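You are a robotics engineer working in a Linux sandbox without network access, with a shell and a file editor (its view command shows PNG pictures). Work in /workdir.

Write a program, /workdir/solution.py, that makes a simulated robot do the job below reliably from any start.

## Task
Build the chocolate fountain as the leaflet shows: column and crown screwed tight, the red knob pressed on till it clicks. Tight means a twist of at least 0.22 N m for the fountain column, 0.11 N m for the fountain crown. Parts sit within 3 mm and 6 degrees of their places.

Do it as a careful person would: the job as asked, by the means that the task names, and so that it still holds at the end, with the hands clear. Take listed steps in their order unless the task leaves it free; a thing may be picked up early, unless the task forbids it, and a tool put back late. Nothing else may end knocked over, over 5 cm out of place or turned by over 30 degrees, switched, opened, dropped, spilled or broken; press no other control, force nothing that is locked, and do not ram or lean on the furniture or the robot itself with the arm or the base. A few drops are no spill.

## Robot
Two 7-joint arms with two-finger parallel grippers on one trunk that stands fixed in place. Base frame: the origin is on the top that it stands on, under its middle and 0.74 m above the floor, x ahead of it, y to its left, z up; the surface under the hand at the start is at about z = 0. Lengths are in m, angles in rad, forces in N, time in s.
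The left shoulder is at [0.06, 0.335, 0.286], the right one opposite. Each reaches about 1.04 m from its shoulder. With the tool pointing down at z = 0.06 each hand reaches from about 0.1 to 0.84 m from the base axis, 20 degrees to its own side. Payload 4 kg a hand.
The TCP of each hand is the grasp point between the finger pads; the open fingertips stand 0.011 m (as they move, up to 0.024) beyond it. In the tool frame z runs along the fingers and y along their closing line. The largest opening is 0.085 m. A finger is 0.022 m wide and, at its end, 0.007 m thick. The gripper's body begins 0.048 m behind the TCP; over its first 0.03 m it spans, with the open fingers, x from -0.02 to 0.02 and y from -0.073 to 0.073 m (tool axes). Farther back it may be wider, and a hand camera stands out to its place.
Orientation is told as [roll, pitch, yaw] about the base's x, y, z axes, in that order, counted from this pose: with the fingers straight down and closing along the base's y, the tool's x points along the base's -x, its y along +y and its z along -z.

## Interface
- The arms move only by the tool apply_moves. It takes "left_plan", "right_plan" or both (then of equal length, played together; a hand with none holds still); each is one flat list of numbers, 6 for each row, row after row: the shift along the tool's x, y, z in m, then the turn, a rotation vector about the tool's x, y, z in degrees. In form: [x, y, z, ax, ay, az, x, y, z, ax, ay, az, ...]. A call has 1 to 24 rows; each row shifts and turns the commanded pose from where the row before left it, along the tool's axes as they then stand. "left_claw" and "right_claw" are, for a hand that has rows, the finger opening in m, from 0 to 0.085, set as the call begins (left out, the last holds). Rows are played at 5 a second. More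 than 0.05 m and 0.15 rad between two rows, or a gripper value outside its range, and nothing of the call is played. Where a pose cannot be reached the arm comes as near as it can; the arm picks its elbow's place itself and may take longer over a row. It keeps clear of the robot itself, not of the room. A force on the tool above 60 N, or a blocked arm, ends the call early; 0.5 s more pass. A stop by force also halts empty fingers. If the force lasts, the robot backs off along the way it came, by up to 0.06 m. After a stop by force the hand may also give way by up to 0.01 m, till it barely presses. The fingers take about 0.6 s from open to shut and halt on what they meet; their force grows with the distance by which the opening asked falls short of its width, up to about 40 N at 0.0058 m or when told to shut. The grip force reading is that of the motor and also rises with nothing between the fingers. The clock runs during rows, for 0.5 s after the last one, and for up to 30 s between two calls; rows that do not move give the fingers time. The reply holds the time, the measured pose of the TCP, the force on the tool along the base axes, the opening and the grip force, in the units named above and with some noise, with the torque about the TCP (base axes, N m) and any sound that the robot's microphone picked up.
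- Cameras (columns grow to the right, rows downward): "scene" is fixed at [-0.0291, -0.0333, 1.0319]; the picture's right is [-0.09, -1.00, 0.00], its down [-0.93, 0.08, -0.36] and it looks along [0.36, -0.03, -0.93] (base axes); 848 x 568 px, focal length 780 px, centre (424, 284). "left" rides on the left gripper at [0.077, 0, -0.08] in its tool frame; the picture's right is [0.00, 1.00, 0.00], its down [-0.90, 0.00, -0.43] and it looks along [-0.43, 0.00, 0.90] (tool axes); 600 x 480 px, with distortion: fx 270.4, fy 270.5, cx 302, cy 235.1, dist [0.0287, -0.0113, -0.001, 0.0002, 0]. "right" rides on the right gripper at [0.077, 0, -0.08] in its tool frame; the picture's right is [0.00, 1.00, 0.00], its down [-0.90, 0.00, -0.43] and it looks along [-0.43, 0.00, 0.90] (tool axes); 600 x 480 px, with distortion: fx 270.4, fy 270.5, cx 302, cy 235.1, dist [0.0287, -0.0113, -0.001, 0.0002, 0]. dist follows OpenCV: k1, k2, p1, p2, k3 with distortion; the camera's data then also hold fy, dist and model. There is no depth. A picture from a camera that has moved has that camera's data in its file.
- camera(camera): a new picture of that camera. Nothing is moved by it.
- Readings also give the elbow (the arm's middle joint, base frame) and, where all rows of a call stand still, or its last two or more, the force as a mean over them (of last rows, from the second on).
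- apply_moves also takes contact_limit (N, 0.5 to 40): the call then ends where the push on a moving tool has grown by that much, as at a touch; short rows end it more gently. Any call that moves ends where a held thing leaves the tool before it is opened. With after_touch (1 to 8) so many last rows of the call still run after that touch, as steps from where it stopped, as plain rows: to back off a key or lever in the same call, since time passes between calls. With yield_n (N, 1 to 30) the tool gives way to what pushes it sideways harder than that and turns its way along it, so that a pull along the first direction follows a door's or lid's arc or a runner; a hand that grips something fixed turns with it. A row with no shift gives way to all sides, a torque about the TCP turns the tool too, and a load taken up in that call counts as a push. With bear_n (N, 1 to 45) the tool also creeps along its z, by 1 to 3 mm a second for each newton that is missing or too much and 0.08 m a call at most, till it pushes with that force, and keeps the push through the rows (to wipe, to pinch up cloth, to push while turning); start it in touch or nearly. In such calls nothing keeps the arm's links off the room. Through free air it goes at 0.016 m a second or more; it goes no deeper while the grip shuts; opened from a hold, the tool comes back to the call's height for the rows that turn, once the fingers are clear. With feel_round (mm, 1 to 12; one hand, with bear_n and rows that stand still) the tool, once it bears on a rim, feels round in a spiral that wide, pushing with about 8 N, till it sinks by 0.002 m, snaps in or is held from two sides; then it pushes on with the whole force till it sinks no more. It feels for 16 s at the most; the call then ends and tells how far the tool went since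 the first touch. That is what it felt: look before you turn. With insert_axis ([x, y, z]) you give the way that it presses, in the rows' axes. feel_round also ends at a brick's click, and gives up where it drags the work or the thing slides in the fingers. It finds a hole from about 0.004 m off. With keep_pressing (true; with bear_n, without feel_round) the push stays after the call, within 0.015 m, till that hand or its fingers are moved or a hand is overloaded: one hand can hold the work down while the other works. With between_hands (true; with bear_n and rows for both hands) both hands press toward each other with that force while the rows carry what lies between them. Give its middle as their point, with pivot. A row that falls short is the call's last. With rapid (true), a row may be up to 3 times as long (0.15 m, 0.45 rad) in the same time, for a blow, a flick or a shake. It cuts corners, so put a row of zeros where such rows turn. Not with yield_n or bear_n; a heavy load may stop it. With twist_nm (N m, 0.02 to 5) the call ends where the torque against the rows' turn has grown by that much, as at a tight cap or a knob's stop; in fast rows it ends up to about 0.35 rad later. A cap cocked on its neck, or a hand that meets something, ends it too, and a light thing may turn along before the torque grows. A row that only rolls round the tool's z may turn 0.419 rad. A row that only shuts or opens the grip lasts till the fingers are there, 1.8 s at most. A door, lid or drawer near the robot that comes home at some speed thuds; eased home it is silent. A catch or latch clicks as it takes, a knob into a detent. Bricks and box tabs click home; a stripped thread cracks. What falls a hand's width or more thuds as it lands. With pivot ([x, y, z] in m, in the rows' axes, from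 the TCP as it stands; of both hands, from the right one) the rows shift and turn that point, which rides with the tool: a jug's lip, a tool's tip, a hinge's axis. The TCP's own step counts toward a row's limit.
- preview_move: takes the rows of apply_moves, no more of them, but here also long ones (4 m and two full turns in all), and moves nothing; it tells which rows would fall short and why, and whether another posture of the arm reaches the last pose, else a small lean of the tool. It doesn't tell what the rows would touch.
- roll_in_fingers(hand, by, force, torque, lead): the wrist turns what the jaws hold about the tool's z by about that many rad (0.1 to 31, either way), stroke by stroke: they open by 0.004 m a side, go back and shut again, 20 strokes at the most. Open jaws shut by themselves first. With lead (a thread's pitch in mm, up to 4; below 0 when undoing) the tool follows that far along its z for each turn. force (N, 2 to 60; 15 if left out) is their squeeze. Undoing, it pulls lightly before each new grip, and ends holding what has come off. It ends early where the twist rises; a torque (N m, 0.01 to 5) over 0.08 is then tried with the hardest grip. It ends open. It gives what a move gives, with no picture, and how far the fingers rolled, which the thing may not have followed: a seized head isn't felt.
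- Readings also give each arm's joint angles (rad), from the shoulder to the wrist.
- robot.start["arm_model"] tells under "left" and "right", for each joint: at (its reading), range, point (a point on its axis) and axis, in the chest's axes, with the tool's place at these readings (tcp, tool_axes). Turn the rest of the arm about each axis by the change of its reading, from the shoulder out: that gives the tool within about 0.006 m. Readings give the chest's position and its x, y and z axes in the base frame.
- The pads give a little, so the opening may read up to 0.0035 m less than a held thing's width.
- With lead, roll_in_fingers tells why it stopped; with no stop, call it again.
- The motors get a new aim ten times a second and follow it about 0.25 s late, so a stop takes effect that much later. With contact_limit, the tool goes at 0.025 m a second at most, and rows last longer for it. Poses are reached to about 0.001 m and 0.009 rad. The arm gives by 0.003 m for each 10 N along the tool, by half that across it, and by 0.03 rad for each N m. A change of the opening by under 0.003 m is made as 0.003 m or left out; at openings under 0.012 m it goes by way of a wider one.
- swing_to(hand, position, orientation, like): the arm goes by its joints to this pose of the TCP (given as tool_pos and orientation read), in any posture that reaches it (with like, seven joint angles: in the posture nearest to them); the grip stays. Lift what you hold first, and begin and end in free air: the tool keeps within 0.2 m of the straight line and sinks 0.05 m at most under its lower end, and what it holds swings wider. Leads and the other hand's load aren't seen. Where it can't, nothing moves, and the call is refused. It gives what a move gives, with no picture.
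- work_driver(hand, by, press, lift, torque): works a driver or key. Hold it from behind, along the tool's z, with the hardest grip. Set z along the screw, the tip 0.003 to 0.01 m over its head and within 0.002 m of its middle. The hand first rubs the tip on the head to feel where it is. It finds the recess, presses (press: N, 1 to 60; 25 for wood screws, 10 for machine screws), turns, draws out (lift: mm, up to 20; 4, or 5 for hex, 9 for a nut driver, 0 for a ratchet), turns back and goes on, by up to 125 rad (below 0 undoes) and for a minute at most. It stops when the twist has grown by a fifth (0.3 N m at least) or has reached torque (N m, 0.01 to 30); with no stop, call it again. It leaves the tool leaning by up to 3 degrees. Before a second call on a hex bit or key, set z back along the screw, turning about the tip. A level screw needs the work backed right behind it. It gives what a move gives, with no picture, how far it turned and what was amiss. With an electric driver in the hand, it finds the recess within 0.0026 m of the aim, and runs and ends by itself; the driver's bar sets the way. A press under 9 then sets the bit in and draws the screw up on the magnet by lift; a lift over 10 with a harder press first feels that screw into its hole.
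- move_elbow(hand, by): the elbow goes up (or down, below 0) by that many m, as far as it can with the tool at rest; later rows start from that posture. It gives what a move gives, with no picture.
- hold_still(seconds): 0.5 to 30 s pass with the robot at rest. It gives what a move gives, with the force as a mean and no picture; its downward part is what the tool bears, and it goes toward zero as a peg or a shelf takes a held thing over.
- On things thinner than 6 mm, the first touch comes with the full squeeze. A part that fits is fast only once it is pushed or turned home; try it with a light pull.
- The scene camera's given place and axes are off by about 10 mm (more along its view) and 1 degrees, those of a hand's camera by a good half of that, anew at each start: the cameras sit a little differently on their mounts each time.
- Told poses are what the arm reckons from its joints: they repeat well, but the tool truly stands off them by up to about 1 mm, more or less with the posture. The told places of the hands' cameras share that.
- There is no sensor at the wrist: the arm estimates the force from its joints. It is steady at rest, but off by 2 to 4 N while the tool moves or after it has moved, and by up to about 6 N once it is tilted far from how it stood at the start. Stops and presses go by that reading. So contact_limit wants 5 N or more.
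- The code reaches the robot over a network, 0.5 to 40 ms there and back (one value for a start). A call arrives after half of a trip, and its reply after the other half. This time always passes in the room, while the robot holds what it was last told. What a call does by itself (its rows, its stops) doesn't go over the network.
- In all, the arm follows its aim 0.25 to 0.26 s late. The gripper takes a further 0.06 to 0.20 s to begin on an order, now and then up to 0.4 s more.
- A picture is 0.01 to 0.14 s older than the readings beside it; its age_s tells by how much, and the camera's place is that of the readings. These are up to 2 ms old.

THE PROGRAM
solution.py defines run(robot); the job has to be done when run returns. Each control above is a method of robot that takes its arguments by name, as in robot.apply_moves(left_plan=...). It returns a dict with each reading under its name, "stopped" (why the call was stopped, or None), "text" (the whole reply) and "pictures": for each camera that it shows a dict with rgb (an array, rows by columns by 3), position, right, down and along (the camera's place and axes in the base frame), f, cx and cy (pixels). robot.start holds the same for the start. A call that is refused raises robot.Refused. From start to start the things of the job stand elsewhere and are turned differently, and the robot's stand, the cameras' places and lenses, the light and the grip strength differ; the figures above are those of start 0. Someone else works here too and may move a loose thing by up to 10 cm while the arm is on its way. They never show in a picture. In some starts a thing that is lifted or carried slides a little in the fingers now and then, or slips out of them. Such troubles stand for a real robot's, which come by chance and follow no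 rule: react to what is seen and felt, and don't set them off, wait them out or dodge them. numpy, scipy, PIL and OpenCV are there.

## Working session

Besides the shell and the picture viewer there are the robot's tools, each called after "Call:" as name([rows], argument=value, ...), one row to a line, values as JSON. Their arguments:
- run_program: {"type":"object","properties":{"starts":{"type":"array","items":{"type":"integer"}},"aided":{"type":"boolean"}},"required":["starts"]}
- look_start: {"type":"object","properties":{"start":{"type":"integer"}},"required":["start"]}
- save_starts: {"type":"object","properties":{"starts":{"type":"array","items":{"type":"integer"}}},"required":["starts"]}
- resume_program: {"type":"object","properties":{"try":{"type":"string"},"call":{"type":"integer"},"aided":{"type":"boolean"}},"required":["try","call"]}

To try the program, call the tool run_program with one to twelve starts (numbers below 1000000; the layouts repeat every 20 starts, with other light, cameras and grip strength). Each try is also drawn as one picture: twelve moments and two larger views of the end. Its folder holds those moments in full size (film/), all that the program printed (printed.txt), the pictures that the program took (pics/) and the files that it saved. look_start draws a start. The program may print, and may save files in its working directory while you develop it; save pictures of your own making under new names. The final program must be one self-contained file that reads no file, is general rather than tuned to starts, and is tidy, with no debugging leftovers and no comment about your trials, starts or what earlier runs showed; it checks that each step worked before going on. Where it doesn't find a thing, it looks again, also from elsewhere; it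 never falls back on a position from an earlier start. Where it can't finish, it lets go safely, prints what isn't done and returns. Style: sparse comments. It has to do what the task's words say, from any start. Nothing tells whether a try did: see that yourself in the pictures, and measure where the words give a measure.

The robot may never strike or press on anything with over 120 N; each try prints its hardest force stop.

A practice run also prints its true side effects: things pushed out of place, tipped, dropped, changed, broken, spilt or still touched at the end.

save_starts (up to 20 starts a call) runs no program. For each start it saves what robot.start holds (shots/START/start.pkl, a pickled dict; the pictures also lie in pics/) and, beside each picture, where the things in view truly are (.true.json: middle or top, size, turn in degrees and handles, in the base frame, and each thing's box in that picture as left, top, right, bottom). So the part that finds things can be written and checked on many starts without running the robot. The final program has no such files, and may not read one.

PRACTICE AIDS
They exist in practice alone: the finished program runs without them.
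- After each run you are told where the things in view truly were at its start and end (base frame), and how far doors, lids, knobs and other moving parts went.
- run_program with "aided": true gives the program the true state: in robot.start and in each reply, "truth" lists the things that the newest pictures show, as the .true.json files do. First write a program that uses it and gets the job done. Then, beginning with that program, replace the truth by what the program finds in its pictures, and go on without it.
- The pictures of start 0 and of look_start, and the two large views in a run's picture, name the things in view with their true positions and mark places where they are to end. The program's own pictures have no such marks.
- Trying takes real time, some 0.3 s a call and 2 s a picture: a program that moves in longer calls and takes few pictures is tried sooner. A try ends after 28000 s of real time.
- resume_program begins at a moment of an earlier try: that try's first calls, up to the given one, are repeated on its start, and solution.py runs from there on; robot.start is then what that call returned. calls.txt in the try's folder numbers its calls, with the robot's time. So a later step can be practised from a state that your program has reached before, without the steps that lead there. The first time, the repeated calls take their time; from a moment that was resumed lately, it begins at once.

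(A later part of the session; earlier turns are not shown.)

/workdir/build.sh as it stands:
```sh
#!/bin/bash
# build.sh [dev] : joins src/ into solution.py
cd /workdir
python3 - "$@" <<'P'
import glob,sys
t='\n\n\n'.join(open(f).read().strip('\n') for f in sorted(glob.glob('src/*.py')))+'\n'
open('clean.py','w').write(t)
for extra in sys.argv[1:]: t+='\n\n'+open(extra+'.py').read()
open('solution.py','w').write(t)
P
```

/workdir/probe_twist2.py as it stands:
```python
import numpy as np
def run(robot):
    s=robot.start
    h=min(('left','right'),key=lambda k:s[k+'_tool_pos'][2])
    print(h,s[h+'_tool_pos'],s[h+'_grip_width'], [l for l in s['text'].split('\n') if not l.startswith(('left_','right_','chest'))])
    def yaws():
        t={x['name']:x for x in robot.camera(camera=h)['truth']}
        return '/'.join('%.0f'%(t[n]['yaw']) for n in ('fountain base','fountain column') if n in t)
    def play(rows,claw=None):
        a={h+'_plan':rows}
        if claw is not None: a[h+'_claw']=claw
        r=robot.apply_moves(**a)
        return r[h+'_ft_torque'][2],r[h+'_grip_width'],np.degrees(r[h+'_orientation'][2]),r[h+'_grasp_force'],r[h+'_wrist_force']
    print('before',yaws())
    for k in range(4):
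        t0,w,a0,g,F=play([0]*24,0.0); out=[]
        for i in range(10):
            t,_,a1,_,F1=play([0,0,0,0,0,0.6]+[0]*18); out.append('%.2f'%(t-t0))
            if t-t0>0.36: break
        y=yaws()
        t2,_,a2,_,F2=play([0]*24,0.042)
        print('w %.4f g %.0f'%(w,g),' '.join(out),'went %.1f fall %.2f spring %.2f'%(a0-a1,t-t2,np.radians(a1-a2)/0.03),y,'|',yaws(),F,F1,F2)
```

Call:
resume_program(try="064_start230", call=117, aided=true)

```text
start 230: the program ran to its end; ended at 316 s after 41 calls; force stops 0; side effects: none; picture: runs/068_start230/film.png
truly, at the start (base frame, m): fountain base middle [0.396, -0.126, 0.042], turned -92.0 degrees; fountain basin middle [0.402, 0.165, 0.021], turned -91.0 degrees; fountain auger middle [0.33, 0.016, 0.097], turned -91.0 degrees; large fountain tier middle [0.433, -0.468, 0.02], turned -89.0 degrees; middle fountain tier middle [0.302, -0.344, 0.02], turned -89.0 degrees; small fountain tier middle [0.288, -0.489, 0.02], turned -89.0 degrees; fountain column middle [0.44, 0.015, 0.079], turned -91.0 degrees; fountain crown middle [0.259, 0.207, 0.019], turned -91.0 degrees; auger knob middle [0.258, 0.107, 0.016], turned -91.0 degrees; tier tray middle [0.373, -0.413, 0.006], turned -89.0 degrees; leaflet middle [0.649, -0.149, 0.133], turned -90.0 degrees; basin tray middle [0.361, 0.121, 0.017], turned -91.0 degrees
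truly, at the end (base frame, m): fountain base middle [0.397, -0.126, 0.042], turned -92.0 degrees; fountain basin middle [0.397, -0.126, 0.072], turned 59.0 degrees; fountain auger middle [0.33, 0.016, 0.097], turned -91.0 degrees; large fountain tier middle [0.433, -0.468, 0.02], turned -89.0 degrees; middle fountain tier middle [0.302, -0.344, 0.02], turned -89.0 degrees; small fountain tier middle [0.288, -0.489, 0.02], turned -89.0 degrees; fountain column middle [0.397, -0.126, 0.133], turned 172.0 degrees; fountain crown middle [0.259, 0.207, 0.019], turned -91.0 degrees; auger knob middle [0.258, 0.107, 0.016], turned -91.0 degrees; leaflet middle [0.649, -0.149, 0.133], turned -90.0 degrees; basin tray middle [0.361, 0.121, 0.017], turned -91.0 degrees; tier tray middle [0.373, -0.413, 0.006], turned -89.0 degrees
right [0.395, -0.1255, 0.2035] 0.0511 ['time: 271.4', 'fingers rolled: 0.559', 'strokes: 2', 'stopped: the twist at the wrist rose to the torque asked for']
before -92/177
w 0.0341 g 33 -0.13 -0.05 0.02 0.02 0.00 -0.04 0.00 0.05 0.28 0.17 went 5.7 fall 0.15 spring 0.37 -92/174 | -92/174 [1.6, 1.2, -0.7] [1.3, 1.9, -1.5] [1.4, -0.6, -1.6]
w 0.0336 g 33 0.03 0.13 0.12 0.25 0.22 0.32 0.22 0.22 0.24 0.14 went 5.2 fall 0.07 spring 0.37 -92/173 | -92/173 [1.0, -1.1, -1.7] [3.5, 2.0, -1.8] [1.8, -0.2, -0.1]
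w 0.0331 g 33 0.26 0.64 went 0.5 fall 0.39 spring 0.33 -92/173 | -92/173 [2.6, 0.4, 0.4] [1.9, -0.8, 0.5] [2.1, -0.1, -0.9]
w 0.0336 g 32 0.25 0.53 went 0.5 fall 0.47 spring 0.60 -92/172 | -92/172 [1.9, 0.4, -1.0] [1.8, -0.7, 0.5] [1.6, 1.1, -1.9]
```

Call:
resume_program(try="064_start230", call=170, aided=true)

```text
start 230: the program ran to its end; ended at 392 s after 34 calls; force stops 0; side effects: none; picture: runs/069_start230/film.png
truly, at the start (base frame, m): fountain base middle [0.396, -0.126, 0.042], turned -92.0 degrees; fountain basin middle [0.402, 0.165, 0.021], turned -91.0 degrees; fountain auger middle [0.33, 0.016, 0.097], turned -91.0 degrees; large fountain tier middle [0.433, -0.468, 0.02], turned -89.0 degrees; middle fountain tier middle [0.302, -0.344, 0.02], turned -89.0 degrees; small fountain tier middle [0.288, -0.489, 0.02], turned -89.0 degrees; fountain column middle [0.44, 0.015, 0.079], turned -91.0 degrees; fountain crown middle [0.259, 0.207, 0.019], turned -91.0 degrees; auger knob middle [0.258, 0.107, 0.016], turned -91.0 degrees; tier tray middle [0.373, -0.413, 0.006], turned -89.0 degrees; leaflet middle [0.649, -0.149, 0.133], turned -90.0 degrees; basin tray middle [0.361, 0.121, 0.017], turned -91.0 degrees
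truly, at the end (base frame, m): fountain base middle [0.398, -0.126, 0.042], turned -92.0 degrees; fountain basin middle [0.398, -0.126, 0.072], turned 56.0 degrees; fountain auger middle [0.33, 0.016, 0.097], turned -91.0 degrees; large fountain tier middle [0.433, -0.468, 0.02], turned -89.0 degrees; middle fountain tier middle [0.302, -0.344, 0.02], turned -89.0 degrees; small fountain tier middle [0.288, -0.489, 0.02], turned -89.0 degrees; fountain column middle [0.398, -0.126, 0.133], turned 163.0 degrees; fountain crown middle [0.259, 0.207, 0.019], turned -91.0 degrees; auger knob middle [0.258, 0.107, 0.016], turned -91.0 degrees; leaflet middle [0.649, -0.149, 0.133], turned -90.0 degrees; basin tray middle [0.361, 0.121, 0.017], turned -91.0 degrees; tier tray middle [0.373, -0.413, 0.006], turned -89.0 degrees
right [0.396, -0.1255, 0.2043] 0.0509 ['time: 356.5', 'fingers rolled: 0.017', 'strokes: 2', 'stopped: the twist at the wrist rose to the torque asked for']
before -91/163
w 0.0336 g 33 0.27 0.28 0.64 went 1.0 fall 0.56 spring 0.57 -91/163 | -91/163 [-0.4, 0.1, 1.2] [0.1, 0.3, -0.2] [0.0, 0.1, -0.7]
w 0.0336 g 33 0.22 0.53 went 0.3 fall 0.58 spring 0.47 -91/163 | -91/163 [0.3, 0.1, 0.7] [0.9, 0.2, -0.7] [0.2, -0.1, -0.6]
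w 0.0336 g 33 0.23 0.49 went 0.5 fall 0.45 spring 0.57 -91/163 | -91/163 [0.4, 0.1, 0.5] [0.9, -0.4, -0.3] [1.3, 0.4, 0.0]
w 0.0336 g 32 0.11 0.24 0.19 0.19 0.25 0.23 0.31 0.10 0.31 0.26 went 5.1 fall 0.50 spring 0.33 -92/163 | -92/163 [0.9, 0.0, 0.0] [1.7, 3.0, 0.5] [2.3, 1.3, -0.4]
```

```bash
cd /workdir && cp solution.py probe_twist2.py && cp final_064.py solution.py && md5sum solution.py
```

```text
fbef43e81934892ee9fe5240f768fc28  solution.py
```

```bash
cd /workdir && ./build.sh && md5sum solution.py final_064.py && grep -n "open(\|pickle\|truth\|import" solution.py
```

```text
fbef43e81934892ee9fe5240f768fc28  solution.py
fbef43e81934892ee9fe5240f768fc28  final_064.py
2:from collections import namedtuple
4:import cv2
5:import numpy as np
6:from scipy.optimize import least_squares
7:from scipy.spatial.distance import cdist
8:from scipy.spatial.transform import Rotation as Rot
```

Call:
run_program(starts=[5243,7718])

```text
start 5243: the program ran to its end; ended at 669 s after 360 calls; force stops 0; side effects: none; picture: runs/070_start5243/film.png
truly, at the start (base frame, m): fountain base middle [0.347, 0.018, 0.042], turned -94.0 degrees; fountain basin middle [0.356, 0.362, 0.021], turned -89.0 degrees; fountain auger middle [0.287, 0.211, 0.097], turned -89.0 degrees; large fountain tier middle [0.344, -0.301, 0.02], turned -98.0 degrees; middle fountain tier middle [0.232, -0.159, 0.02], turned -98.0 degrees; small fountain tier middle [0.198, -0.301, 0.02], turned -98.0 degrees; fountain column middle [0.397, 0.212, 0.079], turned -89.0 degrees; fountain crown middle [0.212, 0.4, 0.019], turned -89.0 degrees; auger knob middle [0.213, 0.3, 0.016], turned -89.0 degrees; leaflet middle [0.588, 0.028, 0.133], turned -90.0 degrees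; basin tray middle [0.316, 0.316, 0.017], turned -89.0 degrees; tier tray middle [0.292, -0.238, 0.006], turned -98.0 degrees
truly, at the end (base frame, m): fountain base middle [0.347, 0.018, 0.042], turned -94.0 degrees; fountain basin middle [0.347, 0.019, 0.072], turned 152.0 degrees; fountain auger middle [0.347, 0.019, 0.163], turned -119.0 degrees; large fountain tier middle [0.347, 0.018, 0.096], turned -83.0 degrees; middle fountain tier middle [0.347, 0.018, 0.131], turned -143.0 degrees; small fountain tier middle [0.347, 0.018, 0.166], turned -53.0 degrees; fountain column middle [0.347, 0.018, 0.133], turned -127.0 degrees; fountain crown middle [0.347, 0.018, 0.213], turned -75.0 degrees; auger knob middle [0.347, 0.019, 0.255], turned -73.0 degrees
The fountain is built.

start 7718: the program ran to its end; ended at 674 s after 359 calls; force stops 0; side effects: none; picture: runs/070_start7718/film.png
truly, at the start (base frame, m): fountain base middle [0.4, -0.034, 0.042], turned -98.0 degrees; fountain basin middle [0.415, 0.26, 0.021], turned -90.0 degrees; fountain auger middle [0.345, 0.11, 0.097], turned -90.0 degrees; large fountain tier middle [0.436, -0.38, 0.02], turned -91.0 degrees; middle fountain tier middle [0.309, -0.251, 0.02], turned -91.0 degrees; small fountain tier middle [0.291, -0.396, 0.02], turned -91.0 degrees; fountain column middle [0.455, 0.11, 0.079], turned -90.0 degrees; fountain crown middle [0.272, 0.3, 0.019], turned -90.0 degrees; auger knob middle [0.272, 0.2, 0.016], turned -90.0 degrees; basin tray middle [0.375, 0.215, 0.017], turned -90.0 degrees; leaflet middle [0.65, -0.04, 0.133], turned -90.0 degrees; tier tray middle [0.377, -0.323, 0.006], turned -91.0 degrees
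truly, at the end (base frame, m): fountain base middle [0.401, -0.033, 0.042], turned -101.0 degrees; fountain basin middle [0.4, -0.033, 0.072], turned 67.0 degrees; fountain auger middle [0.401, -0.034, 0.163], turned -165.0 degrees; large fountain tier middle [0.401, -0.034, 0.096], turned -79.0 degrees; middle fountain tier middle [0.4, -0.033, 0.131], turned -107.0 degrees; small fountain tier middle [0.401, -0.033, 0.166], turned -64.0 degrees; fountain column middle [0.401, -0.033, 0.133], turned -176.0 degrees; fountain crown middle [0.401, -0.033, 0.213], turned 164.0 degrees; auger knob middle [0.401, -0.034, 0.255], turned 0.0 degrees
The fountain is built.
```

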